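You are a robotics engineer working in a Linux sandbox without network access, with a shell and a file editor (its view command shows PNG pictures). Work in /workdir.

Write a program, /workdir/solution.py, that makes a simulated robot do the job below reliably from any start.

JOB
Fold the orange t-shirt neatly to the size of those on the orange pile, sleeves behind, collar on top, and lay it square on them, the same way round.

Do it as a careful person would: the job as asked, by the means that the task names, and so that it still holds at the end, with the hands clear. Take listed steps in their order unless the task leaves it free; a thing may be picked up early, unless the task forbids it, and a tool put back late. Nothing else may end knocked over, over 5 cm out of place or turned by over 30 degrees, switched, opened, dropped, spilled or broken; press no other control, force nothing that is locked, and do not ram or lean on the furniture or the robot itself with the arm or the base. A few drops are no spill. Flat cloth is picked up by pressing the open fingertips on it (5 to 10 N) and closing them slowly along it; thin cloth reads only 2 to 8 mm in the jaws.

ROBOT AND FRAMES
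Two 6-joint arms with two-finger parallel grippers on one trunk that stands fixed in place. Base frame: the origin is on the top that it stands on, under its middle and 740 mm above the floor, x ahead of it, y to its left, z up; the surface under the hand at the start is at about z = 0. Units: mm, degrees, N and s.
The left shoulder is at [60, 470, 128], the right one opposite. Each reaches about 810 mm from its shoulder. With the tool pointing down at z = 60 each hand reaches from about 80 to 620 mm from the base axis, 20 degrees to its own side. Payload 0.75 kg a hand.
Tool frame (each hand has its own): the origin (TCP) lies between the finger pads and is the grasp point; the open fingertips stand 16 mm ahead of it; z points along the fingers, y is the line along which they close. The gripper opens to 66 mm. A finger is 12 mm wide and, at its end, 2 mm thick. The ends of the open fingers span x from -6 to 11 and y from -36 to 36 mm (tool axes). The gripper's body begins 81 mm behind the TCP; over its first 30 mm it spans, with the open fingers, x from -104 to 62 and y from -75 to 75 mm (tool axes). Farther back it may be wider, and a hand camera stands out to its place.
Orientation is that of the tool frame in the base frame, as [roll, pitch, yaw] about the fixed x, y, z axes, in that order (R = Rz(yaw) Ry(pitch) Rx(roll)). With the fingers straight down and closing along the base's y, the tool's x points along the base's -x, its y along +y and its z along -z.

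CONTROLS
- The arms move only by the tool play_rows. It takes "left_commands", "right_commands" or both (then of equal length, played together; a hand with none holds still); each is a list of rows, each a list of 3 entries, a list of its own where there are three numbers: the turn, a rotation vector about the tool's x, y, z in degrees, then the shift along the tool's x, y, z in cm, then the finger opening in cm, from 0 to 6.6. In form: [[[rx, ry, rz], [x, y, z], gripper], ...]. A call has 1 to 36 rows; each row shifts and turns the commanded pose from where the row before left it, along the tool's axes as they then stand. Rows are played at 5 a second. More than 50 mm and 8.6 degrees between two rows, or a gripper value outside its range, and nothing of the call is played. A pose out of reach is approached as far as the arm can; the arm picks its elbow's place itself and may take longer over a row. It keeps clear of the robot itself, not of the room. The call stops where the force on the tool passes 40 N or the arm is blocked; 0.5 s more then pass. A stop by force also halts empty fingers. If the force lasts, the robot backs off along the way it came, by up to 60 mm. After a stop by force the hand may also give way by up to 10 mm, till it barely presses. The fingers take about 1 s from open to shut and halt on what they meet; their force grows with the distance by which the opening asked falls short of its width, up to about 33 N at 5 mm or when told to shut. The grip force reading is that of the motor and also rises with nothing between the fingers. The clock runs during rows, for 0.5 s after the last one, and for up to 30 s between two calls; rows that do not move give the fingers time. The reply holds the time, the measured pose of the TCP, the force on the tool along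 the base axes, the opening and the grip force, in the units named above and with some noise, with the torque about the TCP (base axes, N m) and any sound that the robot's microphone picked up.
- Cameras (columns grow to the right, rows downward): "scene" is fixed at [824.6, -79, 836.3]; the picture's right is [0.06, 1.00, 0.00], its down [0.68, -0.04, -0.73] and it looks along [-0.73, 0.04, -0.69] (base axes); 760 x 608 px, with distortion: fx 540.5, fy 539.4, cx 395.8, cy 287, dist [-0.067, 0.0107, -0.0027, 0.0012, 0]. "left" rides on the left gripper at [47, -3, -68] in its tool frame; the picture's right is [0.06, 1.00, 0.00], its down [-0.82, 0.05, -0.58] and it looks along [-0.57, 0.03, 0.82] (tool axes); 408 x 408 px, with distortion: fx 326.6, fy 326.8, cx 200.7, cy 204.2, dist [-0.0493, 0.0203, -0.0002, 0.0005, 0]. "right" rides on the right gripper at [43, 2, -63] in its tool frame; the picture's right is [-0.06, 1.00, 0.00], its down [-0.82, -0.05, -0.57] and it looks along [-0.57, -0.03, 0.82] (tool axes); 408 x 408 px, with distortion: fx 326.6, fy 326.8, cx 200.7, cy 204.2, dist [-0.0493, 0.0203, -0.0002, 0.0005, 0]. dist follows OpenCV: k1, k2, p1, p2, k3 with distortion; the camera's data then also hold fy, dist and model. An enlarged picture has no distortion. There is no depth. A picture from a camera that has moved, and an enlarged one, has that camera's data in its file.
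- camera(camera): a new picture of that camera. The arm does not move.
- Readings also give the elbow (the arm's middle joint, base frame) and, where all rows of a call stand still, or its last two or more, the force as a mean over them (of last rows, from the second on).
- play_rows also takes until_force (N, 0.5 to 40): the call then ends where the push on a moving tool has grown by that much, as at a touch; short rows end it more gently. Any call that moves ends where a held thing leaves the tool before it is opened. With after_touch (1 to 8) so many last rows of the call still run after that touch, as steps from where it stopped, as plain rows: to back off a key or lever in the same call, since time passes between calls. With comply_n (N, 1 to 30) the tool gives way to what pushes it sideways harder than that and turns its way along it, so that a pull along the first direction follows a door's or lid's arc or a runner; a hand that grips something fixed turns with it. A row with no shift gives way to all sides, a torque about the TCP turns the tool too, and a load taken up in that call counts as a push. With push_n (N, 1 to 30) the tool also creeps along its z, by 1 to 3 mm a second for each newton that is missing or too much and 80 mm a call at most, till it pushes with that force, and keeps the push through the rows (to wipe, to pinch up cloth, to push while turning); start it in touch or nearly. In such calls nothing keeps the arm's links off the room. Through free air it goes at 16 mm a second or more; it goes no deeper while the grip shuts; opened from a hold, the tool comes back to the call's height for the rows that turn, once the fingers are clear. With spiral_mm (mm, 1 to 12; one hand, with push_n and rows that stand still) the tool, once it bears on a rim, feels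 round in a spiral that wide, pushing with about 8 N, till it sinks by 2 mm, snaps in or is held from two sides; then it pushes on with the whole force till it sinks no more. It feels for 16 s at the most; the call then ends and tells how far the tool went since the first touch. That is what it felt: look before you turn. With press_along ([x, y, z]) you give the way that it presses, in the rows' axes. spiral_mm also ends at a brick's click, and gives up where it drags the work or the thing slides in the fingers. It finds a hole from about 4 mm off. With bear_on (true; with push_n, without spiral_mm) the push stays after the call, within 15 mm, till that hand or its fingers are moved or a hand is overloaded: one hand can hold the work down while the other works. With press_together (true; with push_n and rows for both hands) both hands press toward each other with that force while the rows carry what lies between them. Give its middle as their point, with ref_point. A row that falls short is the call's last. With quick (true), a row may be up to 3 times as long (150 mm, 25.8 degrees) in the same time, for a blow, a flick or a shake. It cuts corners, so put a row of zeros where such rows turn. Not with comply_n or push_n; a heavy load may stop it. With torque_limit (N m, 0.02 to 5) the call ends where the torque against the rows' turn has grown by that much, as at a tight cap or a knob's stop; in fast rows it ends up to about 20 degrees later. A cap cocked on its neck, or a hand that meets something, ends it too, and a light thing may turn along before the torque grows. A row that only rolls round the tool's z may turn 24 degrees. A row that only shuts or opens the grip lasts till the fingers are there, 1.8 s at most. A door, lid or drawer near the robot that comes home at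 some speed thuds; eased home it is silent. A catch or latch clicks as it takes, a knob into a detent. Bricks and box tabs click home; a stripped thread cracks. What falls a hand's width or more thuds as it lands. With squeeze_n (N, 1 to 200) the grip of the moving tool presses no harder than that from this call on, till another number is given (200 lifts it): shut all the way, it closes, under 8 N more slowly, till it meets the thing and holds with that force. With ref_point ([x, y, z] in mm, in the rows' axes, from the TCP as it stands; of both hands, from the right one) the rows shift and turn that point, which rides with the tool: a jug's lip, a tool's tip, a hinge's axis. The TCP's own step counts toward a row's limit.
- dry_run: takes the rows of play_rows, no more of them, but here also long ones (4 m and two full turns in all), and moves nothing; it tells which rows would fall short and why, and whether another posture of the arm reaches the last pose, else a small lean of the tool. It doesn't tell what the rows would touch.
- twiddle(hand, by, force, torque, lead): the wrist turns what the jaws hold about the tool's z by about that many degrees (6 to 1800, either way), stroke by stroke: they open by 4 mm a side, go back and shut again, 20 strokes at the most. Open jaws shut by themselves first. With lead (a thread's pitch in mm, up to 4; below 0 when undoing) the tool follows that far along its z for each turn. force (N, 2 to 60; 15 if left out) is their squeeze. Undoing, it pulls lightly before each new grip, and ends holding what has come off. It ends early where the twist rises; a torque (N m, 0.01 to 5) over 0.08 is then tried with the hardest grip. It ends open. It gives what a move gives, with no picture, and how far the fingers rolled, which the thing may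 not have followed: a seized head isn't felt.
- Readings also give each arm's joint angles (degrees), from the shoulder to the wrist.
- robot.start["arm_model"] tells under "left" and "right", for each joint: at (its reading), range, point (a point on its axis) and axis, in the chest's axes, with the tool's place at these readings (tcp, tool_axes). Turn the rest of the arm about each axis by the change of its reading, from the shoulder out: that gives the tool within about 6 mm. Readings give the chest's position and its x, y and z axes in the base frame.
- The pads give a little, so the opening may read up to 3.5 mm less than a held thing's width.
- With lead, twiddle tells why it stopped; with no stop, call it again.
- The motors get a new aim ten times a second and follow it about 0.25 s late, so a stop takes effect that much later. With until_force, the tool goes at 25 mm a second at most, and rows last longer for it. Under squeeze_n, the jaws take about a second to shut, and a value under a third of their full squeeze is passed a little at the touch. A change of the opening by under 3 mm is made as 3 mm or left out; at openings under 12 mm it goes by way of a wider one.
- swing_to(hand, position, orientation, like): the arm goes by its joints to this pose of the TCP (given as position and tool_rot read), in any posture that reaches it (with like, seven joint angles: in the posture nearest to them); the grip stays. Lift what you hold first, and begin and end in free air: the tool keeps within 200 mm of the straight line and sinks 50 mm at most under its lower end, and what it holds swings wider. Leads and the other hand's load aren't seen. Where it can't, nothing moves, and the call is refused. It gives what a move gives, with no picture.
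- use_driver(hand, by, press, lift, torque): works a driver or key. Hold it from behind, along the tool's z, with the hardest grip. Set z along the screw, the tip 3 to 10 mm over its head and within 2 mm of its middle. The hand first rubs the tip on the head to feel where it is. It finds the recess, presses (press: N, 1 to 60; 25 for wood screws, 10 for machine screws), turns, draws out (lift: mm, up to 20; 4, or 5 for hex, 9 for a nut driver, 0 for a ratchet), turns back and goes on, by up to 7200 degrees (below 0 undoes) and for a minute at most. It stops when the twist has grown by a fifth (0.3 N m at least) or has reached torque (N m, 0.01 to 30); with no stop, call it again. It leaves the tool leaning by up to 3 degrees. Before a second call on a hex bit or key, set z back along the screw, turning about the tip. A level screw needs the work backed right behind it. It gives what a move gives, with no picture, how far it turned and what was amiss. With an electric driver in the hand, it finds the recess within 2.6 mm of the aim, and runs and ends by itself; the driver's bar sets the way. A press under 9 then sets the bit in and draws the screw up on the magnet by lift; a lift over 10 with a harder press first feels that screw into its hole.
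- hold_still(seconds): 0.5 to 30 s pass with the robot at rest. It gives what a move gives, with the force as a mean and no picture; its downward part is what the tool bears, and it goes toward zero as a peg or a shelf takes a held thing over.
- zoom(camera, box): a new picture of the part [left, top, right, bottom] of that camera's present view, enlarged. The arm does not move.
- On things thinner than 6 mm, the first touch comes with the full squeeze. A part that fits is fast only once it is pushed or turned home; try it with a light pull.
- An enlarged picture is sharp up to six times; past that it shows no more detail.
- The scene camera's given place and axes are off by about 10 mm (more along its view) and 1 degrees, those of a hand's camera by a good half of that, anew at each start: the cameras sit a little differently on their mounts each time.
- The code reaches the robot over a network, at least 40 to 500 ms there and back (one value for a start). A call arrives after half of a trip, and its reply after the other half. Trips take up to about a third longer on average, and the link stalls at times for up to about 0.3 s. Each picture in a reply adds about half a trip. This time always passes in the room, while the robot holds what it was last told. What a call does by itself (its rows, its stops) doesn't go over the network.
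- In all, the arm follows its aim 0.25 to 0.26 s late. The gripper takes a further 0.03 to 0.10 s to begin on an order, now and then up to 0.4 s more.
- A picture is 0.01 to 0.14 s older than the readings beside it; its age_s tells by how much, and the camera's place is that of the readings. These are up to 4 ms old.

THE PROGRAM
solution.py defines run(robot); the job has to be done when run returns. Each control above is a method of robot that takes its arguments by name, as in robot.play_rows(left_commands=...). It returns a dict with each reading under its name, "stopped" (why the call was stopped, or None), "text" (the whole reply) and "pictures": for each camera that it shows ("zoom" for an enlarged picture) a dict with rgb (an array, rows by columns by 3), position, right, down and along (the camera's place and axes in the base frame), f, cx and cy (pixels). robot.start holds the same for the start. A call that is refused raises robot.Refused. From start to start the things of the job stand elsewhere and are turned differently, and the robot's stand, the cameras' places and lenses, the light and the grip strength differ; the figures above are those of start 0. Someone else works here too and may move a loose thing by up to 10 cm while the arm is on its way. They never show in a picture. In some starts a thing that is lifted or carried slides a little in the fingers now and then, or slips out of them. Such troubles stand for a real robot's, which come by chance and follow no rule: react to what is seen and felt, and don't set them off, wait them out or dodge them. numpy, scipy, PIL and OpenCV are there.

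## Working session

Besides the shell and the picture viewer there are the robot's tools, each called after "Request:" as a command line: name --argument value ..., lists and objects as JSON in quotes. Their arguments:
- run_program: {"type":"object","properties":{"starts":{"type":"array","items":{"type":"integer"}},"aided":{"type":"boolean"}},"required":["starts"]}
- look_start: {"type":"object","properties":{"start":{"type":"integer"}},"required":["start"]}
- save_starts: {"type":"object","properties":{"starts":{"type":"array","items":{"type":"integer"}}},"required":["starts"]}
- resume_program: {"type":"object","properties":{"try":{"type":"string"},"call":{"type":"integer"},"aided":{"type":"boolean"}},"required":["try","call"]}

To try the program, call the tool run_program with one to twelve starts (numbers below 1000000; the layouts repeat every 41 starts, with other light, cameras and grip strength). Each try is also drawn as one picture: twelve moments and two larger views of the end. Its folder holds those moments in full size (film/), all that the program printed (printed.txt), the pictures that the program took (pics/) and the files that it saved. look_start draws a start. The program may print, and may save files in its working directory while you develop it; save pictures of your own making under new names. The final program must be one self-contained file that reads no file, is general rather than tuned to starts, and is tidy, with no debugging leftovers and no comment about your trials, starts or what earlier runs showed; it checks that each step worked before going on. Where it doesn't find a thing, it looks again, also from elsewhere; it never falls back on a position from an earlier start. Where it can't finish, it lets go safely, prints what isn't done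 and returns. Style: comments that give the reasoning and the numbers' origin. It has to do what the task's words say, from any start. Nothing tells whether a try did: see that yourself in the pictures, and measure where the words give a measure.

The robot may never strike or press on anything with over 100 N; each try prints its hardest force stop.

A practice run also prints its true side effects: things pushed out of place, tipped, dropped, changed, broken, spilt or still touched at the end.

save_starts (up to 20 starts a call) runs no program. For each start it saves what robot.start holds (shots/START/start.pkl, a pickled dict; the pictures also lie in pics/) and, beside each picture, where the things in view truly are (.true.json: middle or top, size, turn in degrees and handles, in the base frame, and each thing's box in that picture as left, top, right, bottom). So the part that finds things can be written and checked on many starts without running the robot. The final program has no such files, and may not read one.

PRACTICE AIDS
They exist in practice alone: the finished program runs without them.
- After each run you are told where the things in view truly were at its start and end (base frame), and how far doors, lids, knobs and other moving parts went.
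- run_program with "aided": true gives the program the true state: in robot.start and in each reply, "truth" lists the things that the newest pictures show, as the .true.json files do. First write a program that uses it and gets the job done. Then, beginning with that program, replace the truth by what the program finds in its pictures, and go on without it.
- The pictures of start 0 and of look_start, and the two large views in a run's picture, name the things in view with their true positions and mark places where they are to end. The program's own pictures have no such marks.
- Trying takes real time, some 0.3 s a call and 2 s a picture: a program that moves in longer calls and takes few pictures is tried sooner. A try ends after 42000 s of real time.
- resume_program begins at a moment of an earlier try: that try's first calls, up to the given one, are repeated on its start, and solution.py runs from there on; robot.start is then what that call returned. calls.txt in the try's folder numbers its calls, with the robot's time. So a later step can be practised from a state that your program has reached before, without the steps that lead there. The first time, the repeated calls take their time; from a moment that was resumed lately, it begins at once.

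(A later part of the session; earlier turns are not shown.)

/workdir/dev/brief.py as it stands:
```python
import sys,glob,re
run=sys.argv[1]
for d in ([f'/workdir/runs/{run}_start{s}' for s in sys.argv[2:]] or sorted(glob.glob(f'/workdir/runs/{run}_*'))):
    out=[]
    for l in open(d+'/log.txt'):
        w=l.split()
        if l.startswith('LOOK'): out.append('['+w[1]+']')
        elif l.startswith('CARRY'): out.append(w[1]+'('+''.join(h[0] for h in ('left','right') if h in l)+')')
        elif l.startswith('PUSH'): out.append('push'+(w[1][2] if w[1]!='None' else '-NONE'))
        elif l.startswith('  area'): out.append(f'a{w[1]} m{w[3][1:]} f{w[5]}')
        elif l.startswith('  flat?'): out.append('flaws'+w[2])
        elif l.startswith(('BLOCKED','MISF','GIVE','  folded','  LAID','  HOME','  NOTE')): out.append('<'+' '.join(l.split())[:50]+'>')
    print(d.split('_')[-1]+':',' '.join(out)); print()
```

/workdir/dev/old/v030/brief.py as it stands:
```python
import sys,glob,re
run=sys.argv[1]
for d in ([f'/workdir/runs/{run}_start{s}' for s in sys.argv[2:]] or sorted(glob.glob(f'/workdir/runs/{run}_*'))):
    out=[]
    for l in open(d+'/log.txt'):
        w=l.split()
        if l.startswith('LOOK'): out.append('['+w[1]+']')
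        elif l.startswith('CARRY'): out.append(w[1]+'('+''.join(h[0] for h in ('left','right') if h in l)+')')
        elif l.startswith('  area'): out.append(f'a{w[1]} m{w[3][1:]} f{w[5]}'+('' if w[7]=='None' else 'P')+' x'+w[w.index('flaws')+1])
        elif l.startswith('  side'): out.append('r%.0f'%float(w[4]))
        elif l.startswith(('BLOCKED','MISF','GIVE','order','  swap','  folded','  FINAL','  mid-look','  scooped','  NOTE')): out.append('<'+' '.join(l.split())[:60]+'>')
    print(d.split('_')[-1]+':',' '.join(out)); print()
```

View /tmp/a.png

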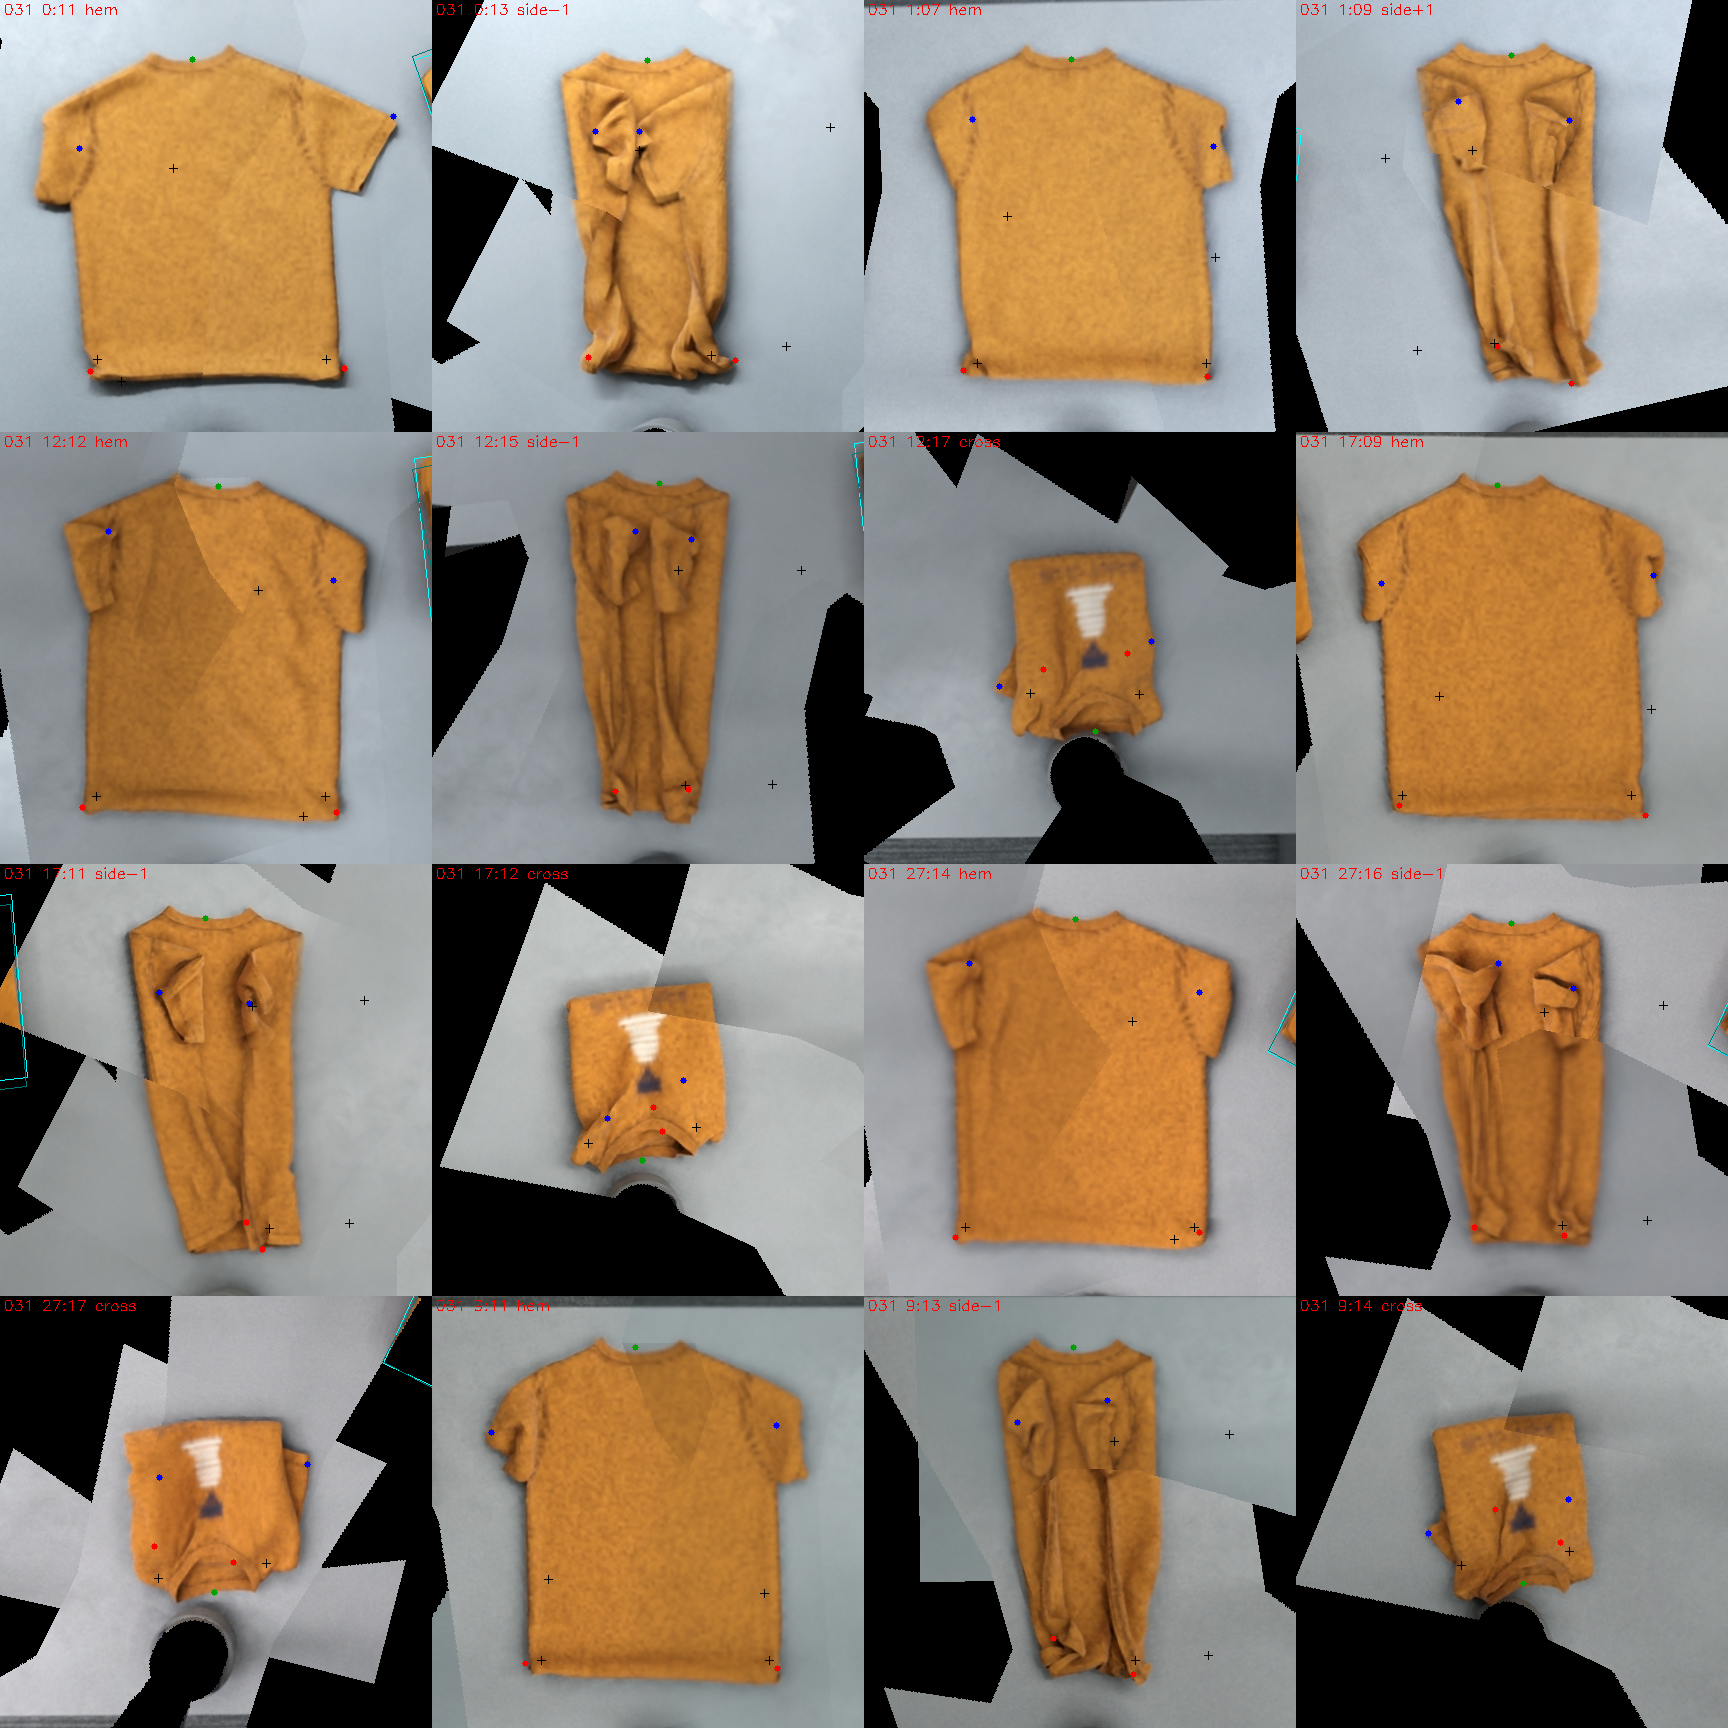

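```bash
cd /workdir/dev; python big.py 1.4 290 4 031_start0:9,10 031_start1:6 031_start11:5,6 031_start12:10,11 031_start17:8 031_start2:7,8 031_start27:12 031_start9:10
```

```text
(no output)
```

View /tmp/a.png

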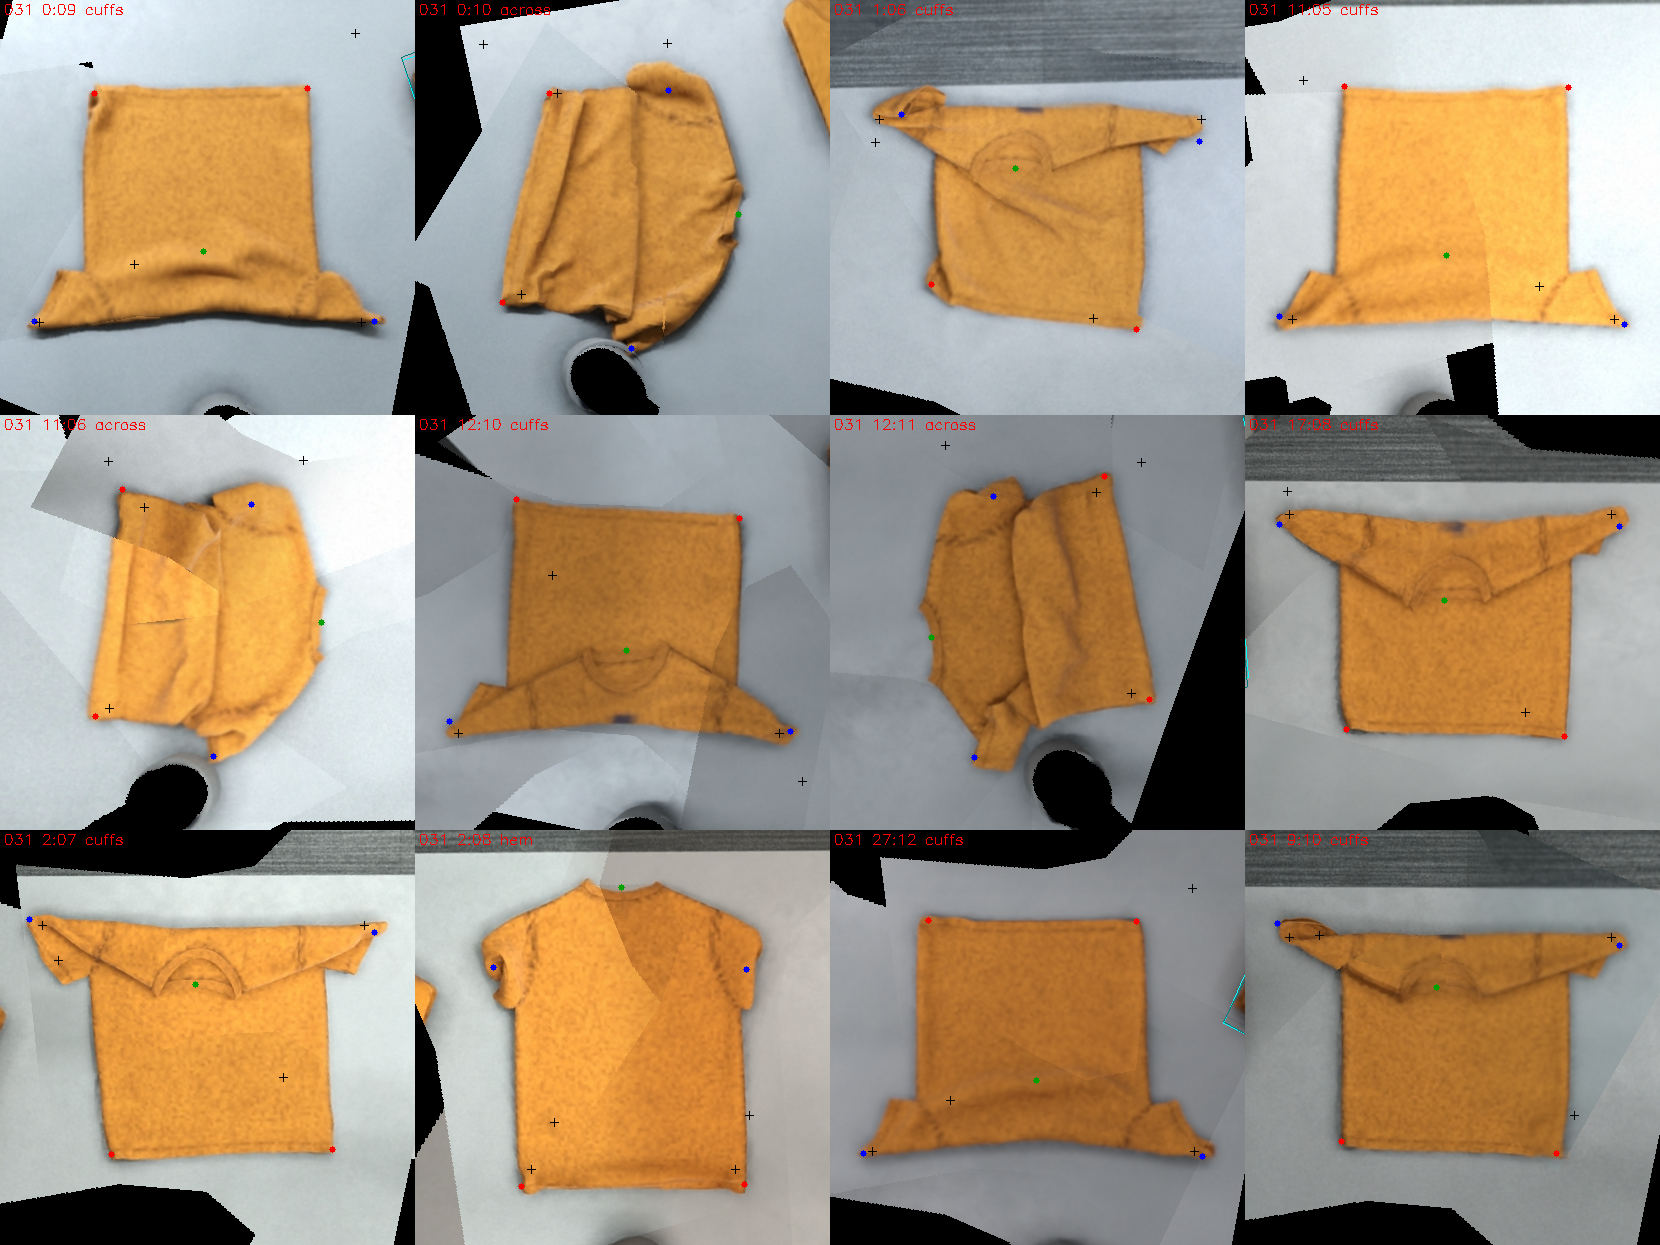

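```bash
cd /workdir/dev; python brief.py 030; cat e20.py | head -50
```

```text
start11: side(lr) [1] side(lr) [2] side(lr) [3] <folded 162 x 224 sticks 12 square 0.87 [177.9 -16.>



def plan_side2(lie, mask, side, lines):
    out = side * left_of(lie.up)
    best = []
    for sleeve_tilt in (-50.0, -25.0, 0.0):
        ways = []
        for (x, line), tilt in zip(lines, (-45.0, sleeve_tilt)):
            spine = lie.unfolded(np.array([x, 0.0]))
            reach = edge_at(mask, spine, out)
            ways.append(fold_way(spine + reach * out, spine + (2 * line + SIDE_LOOP - reach) * out, -out, 25.0, 36.0, 14.0, tilt))
        carry = easiest(Carry(dict(zip(hands, ways)), 36.0, 22.0, (0, 25, -25, 45, -45)) for hands in (HANDS, HANDS[::-1]))
        if carry:
            carry.strain += (50 + sleeve_tilt) / 500
            best.append(carry)
    return easiest(best)


def show_plan(carry):
    for h in carry.paths:
        axes = forward(h, carry.paths[h][1:])[3]
        log(h, carry.strain, '\n', np.c_[carry.ways[h], carry.paths[h][1:], 100 * axes[:, :, 2]])


def run(robot):
    job = restore(robot, '/workdir/runs/014_start11/look01.pkl' if False else '/workdir/runs/013_start11/look01.pkl', 11)
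    job.pile.width, job.pile.length = 186.0, 226.0
    lie = tracked(flat_lie(job.mask), job.mask, (1, -1))
    log('NOTE', lie.origin, lie.angle)
    for side in (1, -1):
        carry = plan_side2(lie, job.mask, side, ((40.0, 86.0), (305.0, 96.0)))
        show_plan(carry)
        job.tag = 'side'
        job.carry_out(carry)
        lie = tracked(lie, job.mask, (-1,) if side == 1 else ())
        log('NOTE', lie.origin, lie.angle, [[edge_at(job.mask, lie.unfolded(np.array([x, 0.0])), s * left_of(lie.up)) for x in (30, 120, 210, 300, 370)] for s in (1, -1)])
    feet = [lie.unfolded(np.array([200.0, side * SHOULDER_Y])) for side in (1, -1)]
    carry = plan_cross_fold(lie, [foot + edge_at(job.mask, foot, lie.up) * lie.up for foot in feet], job.pile.length)
    show_plan(carry)
    carry.footprint = folded_at(lie, job.pile).corners()
    job.carry_out(carry, FOLDED_Z)
    job.folded_shirt()
```

```bash
cd /workdir/dev; python brief.py 020 | cut -c1-400; python brief.py 021 | cut -c1-400
```

```text
start0: [1] a29 m.56 f0 hang(r) [2] a42 m.59 f0 hang(r) [3] a50 m.68 f0 ends(lr) [4] a97 m.93 f1 cuffs(lr) [5] a110 m.96 f1 hem(lr) [6] a132 m.94 f-1 hem(lr) <BLOCKED stopped in row 3 (left hand): the force on> [7] a133 m.95 f-1 hem(lr) [8] a132 m.93 f-1 side+1slv(l) [9] side+1hem(l) [10] side-1slv(l) <BLOCKED the fingers caught no cloth> [11] side-1slv(l) [12] side-1hem(r) [13] side-1hem(l) <BLOC

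start1: [1] a30 m.55 f0 hang(r) [2] a52 m.70 f0 hang(r) [3] a48 m.62 f0 ends(lr) [4] a89 m.94 f0 hem(lr) <BLOCKED the fingers caught no cloth> [5] a89 m.92 f0 hem(lr)

start11: [1] a29 m.55 f0 hang(r) [2] a48 m.64 f0 hang(r) [3] a56 m.70 f0 ends(lr) [4] a100 m.86 f0 cuffs(lr) [5] a107 m.96 f0 hem(lr) [6] a137 m.94 f1 hem(lr) [7] a126 m.92 f-1 hem(lr) [8] a120 m.90 f-1 hem(lr) [9] a126 m.92 f-1 cuffs(lr) [10] a112 m.94 f1 hem(lr) [11] a129 m.93 f-1 hem(lr) [12] a132 m.92 f-1 side+1slv(r) [13] side+1hem(r) [14] side-1slv(l) [15] <MISFOLDED>

start12: [1] a29 m.46 f0 hang(r) [2] a51 m.70 f0 hang(r) [3] a46 m.61 f0 hang(r) [4] a61 m.74 f0 hang(r) [5] a60 m.77 f0 ends(lr) [6] a95 m.91 f0 cuffs(lr) [7] a112 m.96 f0 hem(lr) [8] a126 m.90 f1 diag(lr) [9] a98 m.95 f1 cuffs(lr) [10] a107 m.96 f0 hem(lr) [11] a123 m.89 f1 swap(lr) [12] a70 m.80 f0 hem(lr) [13] a120 m.91 f-1 hem(lr) [14] a122 m.93 f-1 cuffs(lr) [15] a90 m.85 f0 cuffs(lr) [16] a

start14: [1] a30 m.47 f0 hang(r) [2] a47 m.65 f0 hang(r) [3] a56 m.74 f0 ends(lr)

start17: [1] a29 m.47 f0 hang(r) [2] a43 m.57 f0 hang(r) [3] a48 m.64 f0 ends(lr) [4] a97 m.92 f0 cuffs(lr) [5] a108 m.96 f0 hem(lr) [6] a127 m.88 f-1 hem(lr) [7] a134 m.95 f-1 side+1slv(l) [8] <MISFOLDED>

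start20: [1] a30 m.47 f0 hang(l) [2] a44 m.63 f0 hang(r) [3] a57 m.71 f0 hang(r) [4] a50 m.68 f0 hang(r) [5] a42 m.58 f0 hang(r) [6] a43 m.61 f0 hang(r) [7] a53 m.64 f0 ends(lr)

start27: [1] a29 m.55 f0 hang(l) [2] a45 m.60 f0 hang(l) [3] a50 m.65 f0 ends(lr) [4] a93 m.96 f0 cuffs(lr) [5] a107 m.95 f0 hem(lr) [6] a124 m.89 f0 hem(lr) [7] a110 m.86 f0 hem(lr) [8] a115 m.90 f0 hem(lr) [9] a111 m.90 f0 cuffs(lr) <BLOCKED stopped in row 13 (right hand): the held t> [10] a26 m.43 f0 hang(l) [11] a30 m.55 f0 hang(l) [12] a56 m.70 f0 ends(lr) [13] a71 m.87 f0 ends(lr) <BLOCKED s

start35: [1] a29 m.46 f0 hang(r) [2] a42 m.61 f0 hang(r) [3] a47 m.64 f0 hang(r) [4] a57 m.70 f0 ends(lr) [5] a95 m.97 f1 cuffs(lr) [6] a105 m.96 f0 hem(lr) [7] a137 m.96 f1 swap(lr) [8] a94 m.91 f0 hem(lr) [9] a132 m.92 f-1 side+1slv(l) [10] side+1hem(l) [11] side-1slv(l) [12] side-1hem(l) [13] <MISFOLDED>

start5: [1] a30 m.47 f0 hang(r) [2] a48 m.65 f0 hang(r) [3] a56 m.67 f0 ends(lr) [4] a72 m.84 f0 diag(lr) [5] a87 m.92 f0 cuffs(lr) [6] a107 m.96 f0 hem(lr) [7] a122 m.90 f-1 hem(lr) <BLOCKED left hand out of reach, approached as far > [8] a121 m.90 f-1 hem(lr) <BLOCKED left hand out of reach, approached as far > [9] a121 m.90 f-1 hem(lr) <BLOCKED left hand out of reach, approached as far > [10] a

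start8: [1] a30 m.55 f0 hang(l) [2] a46 m.63 f0 hang(r) [3] a65 m.75 f0 ends(lr) [4] a91 m.94 f0 cuffs(lr) [5] a109 m.96 f0 hem(lr) [6] a139 m.94 f1 swap(lr) [7] a95 m.89 f0 hem(lr) [8] a132 m.92 f-1 side+1slv(l) [9] side+1hem(l) [10] side-1slv(r) [11] side-1hem(r) [12] cross(lr) [13] <folded 186 x 213 sticks 7 square 0.88 [162.3 13.4]> [14] tow248(l) [15] [16]

start9: [1] a30 m.48 f0 hang(r) [2] a42 m.59 f0 hang(r) [3] a46 m.63 f0 ends(lr) [4] a80 m.83 f1 ends(lr) [5] a87 m.88 f1 cuffs(lr) [6] a103 m.95 f0 hem(lr) [7] a139 m.95 f-1 side+1hem(l) [8] side+1slv(l) [9] side-1hem(r) [10] side-1hem(l) <BLOCKED the fingers caught no cloth> [11] side-1hem(l) [12] <MISFOLDED>

start11: <folded 186 x 228 sticks 14 square 0.86 [186. -18.9>
```

```bash
cd /workdir/dev; python big.py 1.6 290 5 020_start0:5,6 020_start11:5,6,7 020_start17:5,6 020_start35:6,7 020_start5:7 020_start8:5,6 020_start9:6,7 020_start12:8
```

```text
(no output)
```

View /tmp/a.png

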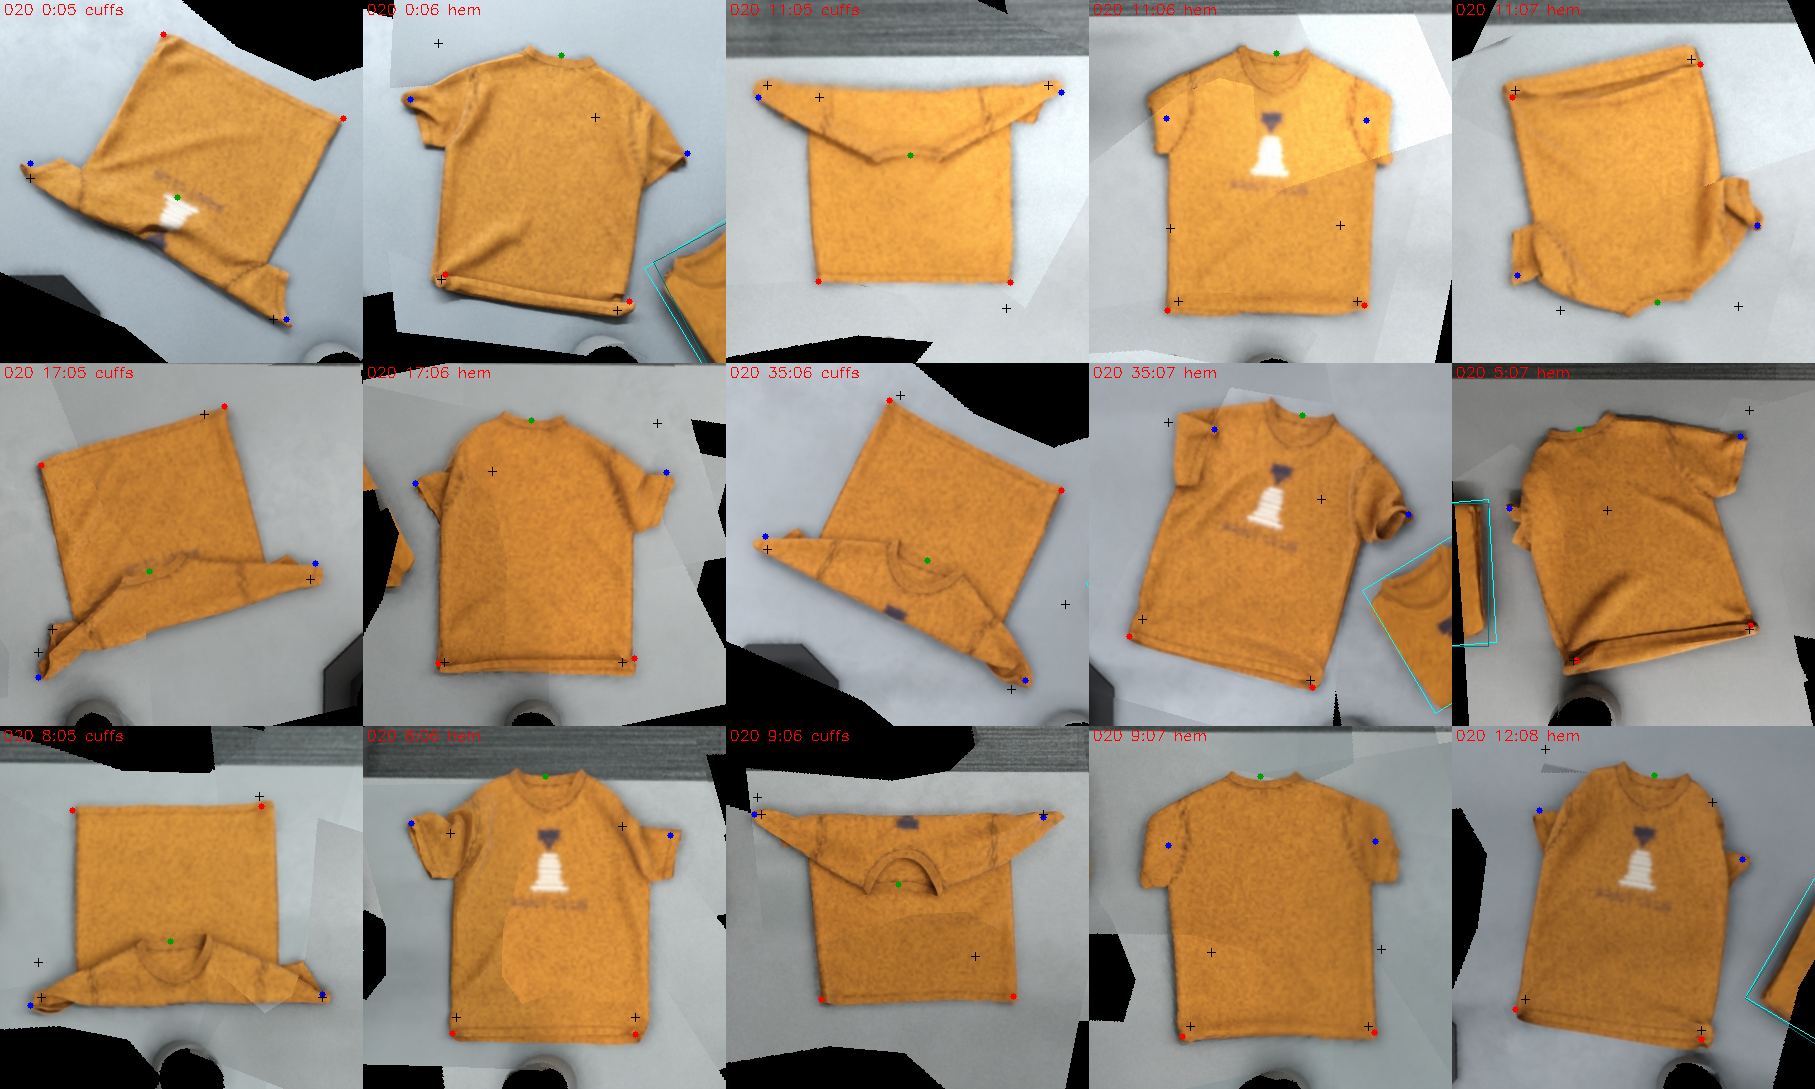

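```bash
cd /workdir/dev; cat t14.py t16.py t7.py fake.py; cat ed.py; cat v.py | sed -n 1,200p | grep -n "def \|^class \|^[A-Z_]* =" ; sed -n 60,110p s.py
```

```text
import os
os.environ['MODS']='k.py v.py c.py y.py p.py s.py a.py g.py f.py u.py w.py'
exec(open('/workdir/dev/d.py').read())
from multiprocessing import Pool
pile=Stack(np.array([300.,300]),toward(170),189,229,42)
def one(a):
    hx,y,ang=a
    lie=Lie(*((hx,y)+PATTERN_MIDDLE[0]*toward(ang)),ang); out=[]; t=time.time()
    for side in (1,-1):
        for sl in (165,235):
            c=plan_side_fold(lie,side,[(24,157,2*79+SIDE_LOOP-157),(305,sl,2*94+SIDE_LOOP-sl)])
            out.append('%.2f'%c.strain if c else ' -- ')
    c=plan_cross_fold(lie,[lie.unfolded(np.array([425.,s*68])) for s in (1,-1)],229); out.append('X%.2f'%c.strain if c else 'X --')
    st=folded_at(lie,pile); st.length=235
    c=plan_transfer(st,polygon_mask(st.corners()),pile); out.append('T%.2f'%c.strain if c else 'T --')
    return '%s %s %.1fs'%(a,' '.join(out),time.time()-t)
print('\n'.join(Pool(2).map(one,[(hx,y,a) for hx in (60,75,90,108,125) for y,a in ((0,0),(20,0),(35,0),(0,8),(15,-8),(15,8))])))
# offline pile logistics on all layouts, with push errors
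import os,json
os.environ['MODS']='k.py v.py c.py y.py p.py s.py a.py g.py f.py u.py w.py m.py'
exec(open('/workdir/dev/d.py').read())
exec(open('/workdir/dev/layouts.py').read())
from multiprocessing import Pool
FX=.39 if len(sys.argv)>7 or len(sys.argv)==1 else .75
def one(s):
    global push
    push_reach.cache_clear(); FREE_Y[:]=[-620,620]; rng=np.random.default_rng(s)
    class F: start=pickle.load(open(f'/workdir/shots/{s}/start.pkl','rb'))
    job=Job.__new__(Job); job.arms=Arms(F); job.home=None; job.far_edge=EDGES[s]
    x,y,a=PILES[s]; job.set_pile(Stack(np.array([x,y],float),toward(a+90.),184,226,42.)); job.home=job.pile
    T=json.load(open(f'/workdir/shots/{s}/pics/000_scene.true.json'))['things']
    heap=[t for t in T if 'neck' in t][0]; job.mask=grown(hull_of(np.array(heap['corners'])[:,:2]),12); heapmask=job.mask
    im=np.full(GRID.shape[:2]+(3,),255,np.uint8); im[TO_ROBOT<0]=0; im[job.room.to_edge<0]=200; im[job.mask]=(255,200,150); im=show(im)
    trail=[]; col=[(0,160,0)]
    def fake_push(arms,c):
        (h,w),=c.ways.items(); cv2.polylines(im,[np.int32(px(w[:,:2]))],False,col[0],3); trail.append(h[0])
    push=fake_push
    def measure(e):
        d=distance(e.centre,job.pile.centre)
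        job.set_pile(e.at(e.pose+rng.normal(size=3)*np.array([1,1,.3])*(3+d*.05)*(d>0)))
        cv2.polylines(im,[np.int32(px(job.pile.corners()))],True,col[0],1)
    job.measure_pile=measure; t=time.time()
    cv2.polylines(im,[np.int32(px(job.pile.corners()))],True,(0,0,0),3)
    job.make_room(); trail.append('|')
    job.mask=hull_of(np.array([[200,-330],[200,200],[350,200],[350,-330]])*[1,np.sign(y)]); job.make_room(); trail.append('|')
    st=folded_at(fold_place(job.room),job.pile); st.top=36; st.length=233; job.mask=polygon_mask(st.corners())
    cv2.polylines(im,[np.int32(px(st.corners()))],True,(255,120,0),2); col[0]=(0,0,255)
    planned=lambda pile: plan_transfer(st,job.mask,pile)
    ok=job.slide_pile(planned, partial(job.haul_to, st), 14); trail.append('|' if ok else 'X')
    stop=job.pile.pose.round()
    job.mask=np.zeros_like(job.mask); job.pile=job.pile.at(job.pile.pose); job.pile.top=78; col[0]=(255,0,0)
    trail.append('' if job.return_pile() else 'X')
    txt='%d %s'%(s,''.join(trail)); import resource; print(txt,stop,resource.getrusage(0).ru_maxrss//1024,'MB','%.0fs'%(time.time()-t),flush=True)
    im=cv2.resize(im[40:460,20:700],None,fx=FX,fy=FX,interpolation=cv2.INTER_AREA); cv2.putText(im,txt,(3,12),0,.45,(200,0,200),1)
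    return im
save('/tmp/a.png',tile(Pool(2).map(one,[int(a) for a in sys.argv[1:]] or list(PILES),1),6 if FX<.5 else 3))
exec(open('/workdir/dev/fake.py').read())
D=pickle.load(open('/workdir/runs/013_start11/look01.pkl','rb'))
job=restore(R(D['commanded']),'/workdir/runs/013_start11/look01.pkl',11); job.pile.top=42.
fs=iter(sys.argv[1:])
def look(expected,z=CLOTH_Z):
    D=pickle.load(open('/workdir/runs/%s.pkl'%next(fs),'rb'))
    def mk(d):
        v = View.__new__(View); v.__dict__.update(d); return v
    job.table=TableMap([mk(d) for d in D['views']],z,pile=job.pile); job.mask=pieces(job.table.orange&~polygon_mask(job.pile.corners(14)))[0]
job.look=look; job.measure_pile=lambda e:job.set_pile(e)
lie=tracked(flat_lie(job.mask),job.mask,(1,-1)); print(lie.unfolded(np.zeros(2)),lie.angle,flaws(lie,job.mask))
job.put_on_pile(job.fold(lie)); print(job.return_pile())
# offline robot: follows commands exactly, returns stored pictures
import sys,os
os.chdir('/tmp'); exec(open('/workdir/solution.py').read())
S=pickle.load(open('/workdir/shots/11/start.pkl','rb'))
class R:
    start=dict(S)
    def __init__(s,cmd):
        s.pose={h:[np.array(cmd[h][0]),np.array(cmd[h][1])] for h in HANDS}; s.t=0; s.start=s.reply()
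    def reply(s):
        r=dict(stopped=None,clock=s.t)
        for h in HANDS:
            r[h+'_position']=s.pose[h][0]; r[h+'_tool_rot']=Rotation.from_matrix(s.pose[h][1]).as_euler('xyz',degrees=True); r[h+'_width']=5; r[h+'_force']=[0,0,0]; r[h+'_finger_force']=0
        return r
    def play_rows(s,left_commands=None,right_commands=None,**k):
        for h,rows in (('left',left_commands),('right',right_commands)):
            for t,d,g in rows or []:
                assert np.linalg.norm(t)<=8.6 and np.linalg.norm(d)<=5, (t,d)
                s.pose[h][0]=s.pose[h][0]+s.pose[h][1]@np.array(d)*10; s.pose[h][1]=s.pose[h][1]@Rotation.from_rotvec(t,degrees=True).as_matrix()
        s.t+=0.2*len(left_commands or right_commands)+0.5
        return s.reply()
    def camera(s,camera): return dict(pictures=S['pictures'])
def sub(f,a,b,n=1):
    s=open(f).read(); assert s.count(a)>=1,(f,a); open(f,'w').write(s.replace(a,b) if n==0 else s.replace(a,b,n))
def span(f,a,b,new):
    s=open(f).read(); i=s.index(a); j=s.index(b,i) if b else len(s); open(f,'w').write(s[:i]+new+s[j:])
7:CELL = 2.0                     # mm a map cell
9:CLOTH_Z = 3.0                  # height of cloth that lies flat
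11:FINGER_SHADOW = np.array([[-0.7, -0.19], [-0.35, -0.32], [-0.26, -0.2], [-0.26, 0.0], [-0.44, 0.7], [-0.7, 0.7]])
14:def plane_grid(x_range, y_range, cell):
18:GRID = plane_grid(MAP_X, MAP_Y, CELL).astype(np.float32)
21:def lifted(points, z):
26:def map_value(image, points):
32:def disc(mm):
37:def grown(mask, mm):
42:def signed_distance(mask):
48:def polygon_mask(corners):
54:def outline(mask):
61:def area(mask):
65:def is_orange(rgb):
71:def behind_fingers(x, y):
78:class View:
81:    def __init__(self, picture, camera, readings):
91:    def corrected(self, errors):
101:    def correct(self, errors):
106:    def pixels(self, points):
118:    def sample(self, image, points):
122:    def unhidden(self):
148:class TableMap:
151:    def __init__(self, views=(), z=CLOTH_Z, pile=None):
158:    def add(self, view):
174:    def known(self):
178:    def well_seen(self):
183:    def colour(self):
187:    def orange(self):
190:    def far_edge(self):
    points, seen = GRID[::4, ::4][near].astype(float), signed_distance(mask)[::4, ::4][near]
    lies = []
    for numbers in guesses:
        for band in (25, 8):
            numbers = least_squares(lambda n: np.tanh(Lie(*n).outline_distance(points) / band) - np.tanh(seen / band),
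                                    numbers, x_scale='jac', max_nfev=12, diff_step=None).x
        lie = Lie(*numbers)
        covered = lie.outline_distance(points) < 0
        lie.match = (covered & (seen < 0)).sum() / (covered | (seen < 0)).sum()
        lies.append(lie)
    return max(lies, key=lambda lie: lie.match)


def flat_lie(mask):
    return fit_lie(mask, [[*middle_of(mask), angle] for angle in range(0, 360, 45)])


class Folds:
    """The shapes of the pattern folded once in every way, to compare a mask with."""

    def __init__(self):
        # Points behind a fold that runs along the y axis, with the shape's middle at y = 0.
        self.points = plane_grid((-495, 0), (-330, 331), 10).reshape(-1, 2).astype(float)
        self.numbers, shapes = [], []
        for angle in range(0, 360, 6):
            reach = ((PATTERN - PATTERN_MIDDLE) @ toward(-angle)).max()
            for depth in np.arange(0, reach + 12, 12):
                covered = Lie(-depth, 0, angle, 0, depth).outline_distance(self.points) < 0
                shift = -self.points[covered, 1].mean()
                self.numbers.append((depth, shift, angle))
                shapes.append(Lie(-depth, shift, angle, 0, depth).outline_distance(self.points) < 0)
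        self.shapes = np.array(shapes, np.float32)

    def lie(self, mask):
        """A fold shows as a long edge of the mask's hull."""
        hull = cv2.approxPolyDP(cv2.convexHull(outline(mask).astype(np.float32)), 14, True)[:, 0].astype(float)
        edges = sorted(zip(hull, np.roll(hull, -1, 0)), key=lambda edge: -distance(*edge))[:4]
        middle, guesses = middle_of(mask), []
        for a, b in edges:
            normal = left_of(unit(b - a))
            normal *= np.sign((a - middle) @ normal)
            axes = np.array([normal, left_of(normal)])
            foot = middle + normal * np.percentile((outline(mask) - middle) @ normal, 90)
            seen = (map_value(mask, foot + self.points @ axes) > 0.5).astype(np.float32)
            common = self.shapes @ seen
            matches = common / (self.shapes.sum(1) + seen.sum() - common)
            for n in np.argsort(-matches)[:2]:
                depth, shift, angle = self.numbers[n]
                guesses.append((matches[n], [*(foot + np.array([-depth, shift]) @ axes),
                                             angle + heading(normal), heading(normal), depth]))
        return fit_lie(mask, [numbers for _, numbers in sorted(guesses, key=lambda guess: -guess[0])[:4]])
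```

```bash
cd /workdir/dev; sed -n 100,198p v.py; cat c.py
```

```text
    def correct(self, errors):
        self.position, self.axes = self.corrected(errors[self.camera])
        self.joints = {hand: self.readings[hand] + errors[hand][:6] for hand in HANDS}
        return self

    def pixels(self, points):
        """Where points of the room show; far off the picture for those that cannot show."""
        local = (points - self.position.astype(points.dtype)) @ self.axes.astype(points.dtype)
        depth = np.maximum(local[..., 2], 1)
        x, y = local[..., 0] / depth, local[..., 1] / depth
        k1, k2, p1, p2 = map(float, self.bend[:4])
        r2 = np.minimum(x * x + y * y, 4)
        scale = 1 + k1 * r2 + k2 * r2 * r2
        bent = np.stack([x * scale + 2 * p1 * x * y + p2 * (r2 + 2 * x * x),
                         y * scale + p1 * (r2 + 2 * y * y) + 2 * p2 * x * y], -1)
        return np.where((r2 < 1.5)[..., None], bent * self.focal + self.middle, -1e4).astype(np.float32)

    def sample(self, image, points):
        at = self.pixels(points)
        return cv2.remap(image, at[..., 0], at[..., 1], cv2.INTER_LINEAR)

    def unhidden(self):
        """1 for the pixels that the robot does not cover, else 0."""
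        rows, columns = self.rgb.shape[:2]
        clear = np.zeros((rows, columns), np.uint8)
        clear[2:-2, 2:-2] = 1
        if self.camera in HANDS:
            x, y = np.moveaxis((plane_grid((0, columns), (0, rows), 1) - self.middle) / self.focal, -1, 0)
            clear[behind_fingers(x, y).T] = 0
        parts = [([0, 0, z], POLE_RADIUS - 6) for z in range(90, 560, 12)]
        parts += [([0, 0, z], POLE_FOOT_RADIUS - 8) for z in (30, 60)] + [([0, 0, 620], POLE_HEAD[1])]
        for hand in HANDS:
            elbow = forward(hand, self.joints[hand])[0]
            parts += [(point, ARM_BALL) for point in between(SHOULDER[hand], elbow)]
            parts += [(SHOULDER[hand] - [0, 0, down], 70) for down in (0, 70)]
            if hand != self.camera:
                parts += zip(balls(hand, self.joints[hand]), BALL_RADII + 8)
                parts.append((fingertip(hand, self.joints[hand]), 42))
        for centre, radius in parts:
            centre = np.array(centre, float)
            depth = (centre - self.position) @ self.axes[:, 2]
            at = self.pixels(centre)
            if depth > radius and at[0] > -1e3:
                cv2.circle(clear, (int(at[0]), int(at[1])), int(self.focal[0] * radius / depth), 0, -1)
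        return clear


class TableMap:
    """The views laid onto a level plane and averaged; steep and near views count most."""

    def __init__(self, views=(), z=CLOTH_Z, pile=None):
        self.z, self.pile, self.views = z, pile, []
        self.weight = np.zeros(GRID.shape[:2], np.float32)
        self.sums = np.zeros(GRID.shape[:2] + (4,), np.float32)
        for view in views:
            self.add(view)

    def add(self, view):
        points = lifted(GRID, self.z)
        clear = view.unhidden()
        if self.pile is not None:
            box = view.pixels(self.pile.box(margin=3))
            if box.min() > -1e3:
                cv2.fillConvexPoly(clear, cv2.convexHull(box.astype(np.int32)), 0)
        reach = distance(points, view.position).astype(np.float32)
        weight = (view.sample(clear.astype(np.float32), points) > 0.99) * (
            (view.position[2] - self.z) / reach)**8 * (400 / reach)**2
        layers = np.dstack([view.rgb, is_orange(view.rgb)]).astype(np.float32)
        self.weight += weight
        self.sums += weight[..., None] * view.sample(layers, points)
        self.views.append(view)

    @property
    def known(self):
        return self.weight > 0.01

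    @property
    def well_seen(self):
        """Seen from less than about 40 degrees off the vertical."""
        return self.weight > 0.06

    @property
    def colour(self):
        return self.sums[..., :3] / np.maximum(self.weight, 1e-9)[..., None]

    @property
    def orange(self):
        return self.known & (self.sums[..., 3] > 0.5 * self.weight)

    def far_edge(self):
        """The x at which the light table top ends, at the dark floor or at a dark back rail."""
        grey = np.where(self.known & ~grown(self.orange, 25), self.colour.mean(-1), np.nan)
        grey = grey[:, np.abs(GRID[0, :, 1]) < 340]
        step = int(16 / CELL)
        ratios = grey[step:] / grey[:-step]
        seen = np.isfinite(ratios).sum(1)
        drops = ((ratios < 0.82).sum(1) > 0.5 * seen) & (seen > 30) & (GRID[step:, 0, 0] > 160)
        return float(GRID[step:, 0, 0][drops][0]) if drops.any() else None


# ---------------------------------------------------------------------------
# Calibration: the joint readings are off by some degrees, the cameras sit loosely on their mounts
# ---------------------------------------------------------------------------

CAMERAS = HANDS + ('scene',)
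# How large the errors are likely to be: joint offsets and turn on the mount in degrees,
# shift on the mount in mm (most along the view).
ERROR_SIZES = {'left': np.array([1.5, 0.5, 0.5, 3, 1.5, 2.5, 0.4, 0.4, 0.4, 3, 3, 8]),
               'scene': np.array([0, 0, 0, 0, 0, 0, 0.7, 0.7, 0.7, 6, 6, 14])}
ERROR_SIZES['right'] = ERROR_SIZES['left']
FEATURE_Z, FEATURE_CELL = 35.0, 0.8  # about the height of the heap and the pile


def cloth_features(view, centre):
    """Spots of the cloth's mottle and creases round centre: rough place, ray (camera axes), look."""
    points = lifted(plane_grid((-170, 170), (-170, 170), FEATURE_CELL) + centre, FEATURE_Z)
    # Seen as from above, the same spot looks alike from any side.
    image = view.sample(view.rgb, points)
    cloth = cv2.morphologyEx(is_orange(image).astype(np.uint8), cv2.MORPH_CLOSE, np.ones((41, 41)))
    cloth &= cv2.erode(view.sample(view.unhidden(), points), np.ones((21, 21)))
    if cloth.sum() < 5000:
        return None
    grey = cv2.cvtColor(image, cv2.COLOR_RGB2GRAY)
    sift = cv2.SIFT_create(contrastThreshold=0.008)
    spots = list({spot.pt: spot for spot in sift.detect(grey, cloth) if spot.size > 3.5}.values())
    if len(spots) < 8:
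        return None
    for spot in spots:
        spot.angle = 0
    spots, looks = sift.compute(grey, spots)
    places = lifted(points[0, 0, :2] + FEATURE_CELL * np.array([spot.pt[::-1] for spot in spots]), FEATURE_Z)
    return places, unit(places - view.position) @ view.axes, np.sqrt(looks / looks.sum(1, keepdims=True))


def matched_rays(views, centres):
    """Pairs of rays to the same spot: the two views' numbers and the two rays."""
    pairs = []
    for centre in centres:
        features = [(i, found) for i, view in enumerate(views) if (found := cloth_features(view, centre))]
        for n, (i, (places_i, rays_i, looks_i)) in enumerate(features):
            for j, (places_j, rays_j, looks_j) in features[:n]:
                unlike = 2 - 2 * looks_i @ looks_j.T
                unlike[distance(places_i[:, None], places_j) > 80] = 9
                best, ranked = unlike.argmin(1), np.sort(unlike, 1)
                sure = np.nonzero((ranked[:, 0] < np.minimum(0.55 * ranked[:, 1], 0.25))
                                  & (unlike.argmin(0)[best] == np.arange(len(best))))[0]
                if len(sure) >= 6:
                    pairs += [(i, j, rays_i[k], rays_j[best[k]]) for k in sure[::1 + len(sure) // 50]]
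    return [np.array(column) for column in zip(*pairs)]


def ray_gaps(poses, first, second, rays_first, rays_second):
    """By how many mm each pair of rays misses, and where it comes closest."""
    positions, axes = (np.array(part) for part in zip(*poses))
    a = np.einsum('nij,nj->ni', axes[first], rays_first)
    b = np.einsum('nij,nj->ni', axes[second], rays_second)
    across, base = np.cross(a, b), positions[second] - positions[first]
    sine = np.linalg.norm(across, axis=1) + 1e-6
    along = (np.cross(base, b) * across).sum(1) / sine**2
    return (base * across).sum(1) / sine, positions[first] + along[:, None] * a


def fit_errors(views, pairs):
    """The cameras' errors that make the rays meet, and the gaps that remain."""
    def unpack(sizes):
        return {camera: ERROR_SIZES[camera] * part for camera, part in zip(CAMERAS, sizes.reshape(3, 12))}

    def gaps(sizes):
        errors = unpack(sizes)
        return ray_gaps([view.corrected(errors[view.camera]) for view in views], *pairs)[0]

    def misfit(sizes, tolerance):
        # False matches must not pull, so large gaps count less and less.
        gap = gaps(sizes) / tolerance
        return np.r_[0.5 * tolerance * np.sign(gap) * np.sqrt(np.log1p(gap**2)), sizes]

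    sizes = np.zeros(36)
    for tolerance in (10, 3, 1):
        sizes = least_squares(misfit, sizes, args=(tolerance,), max_nfev=12).x
    return unpack(sizes), np.abs(gaps(sizes))
```

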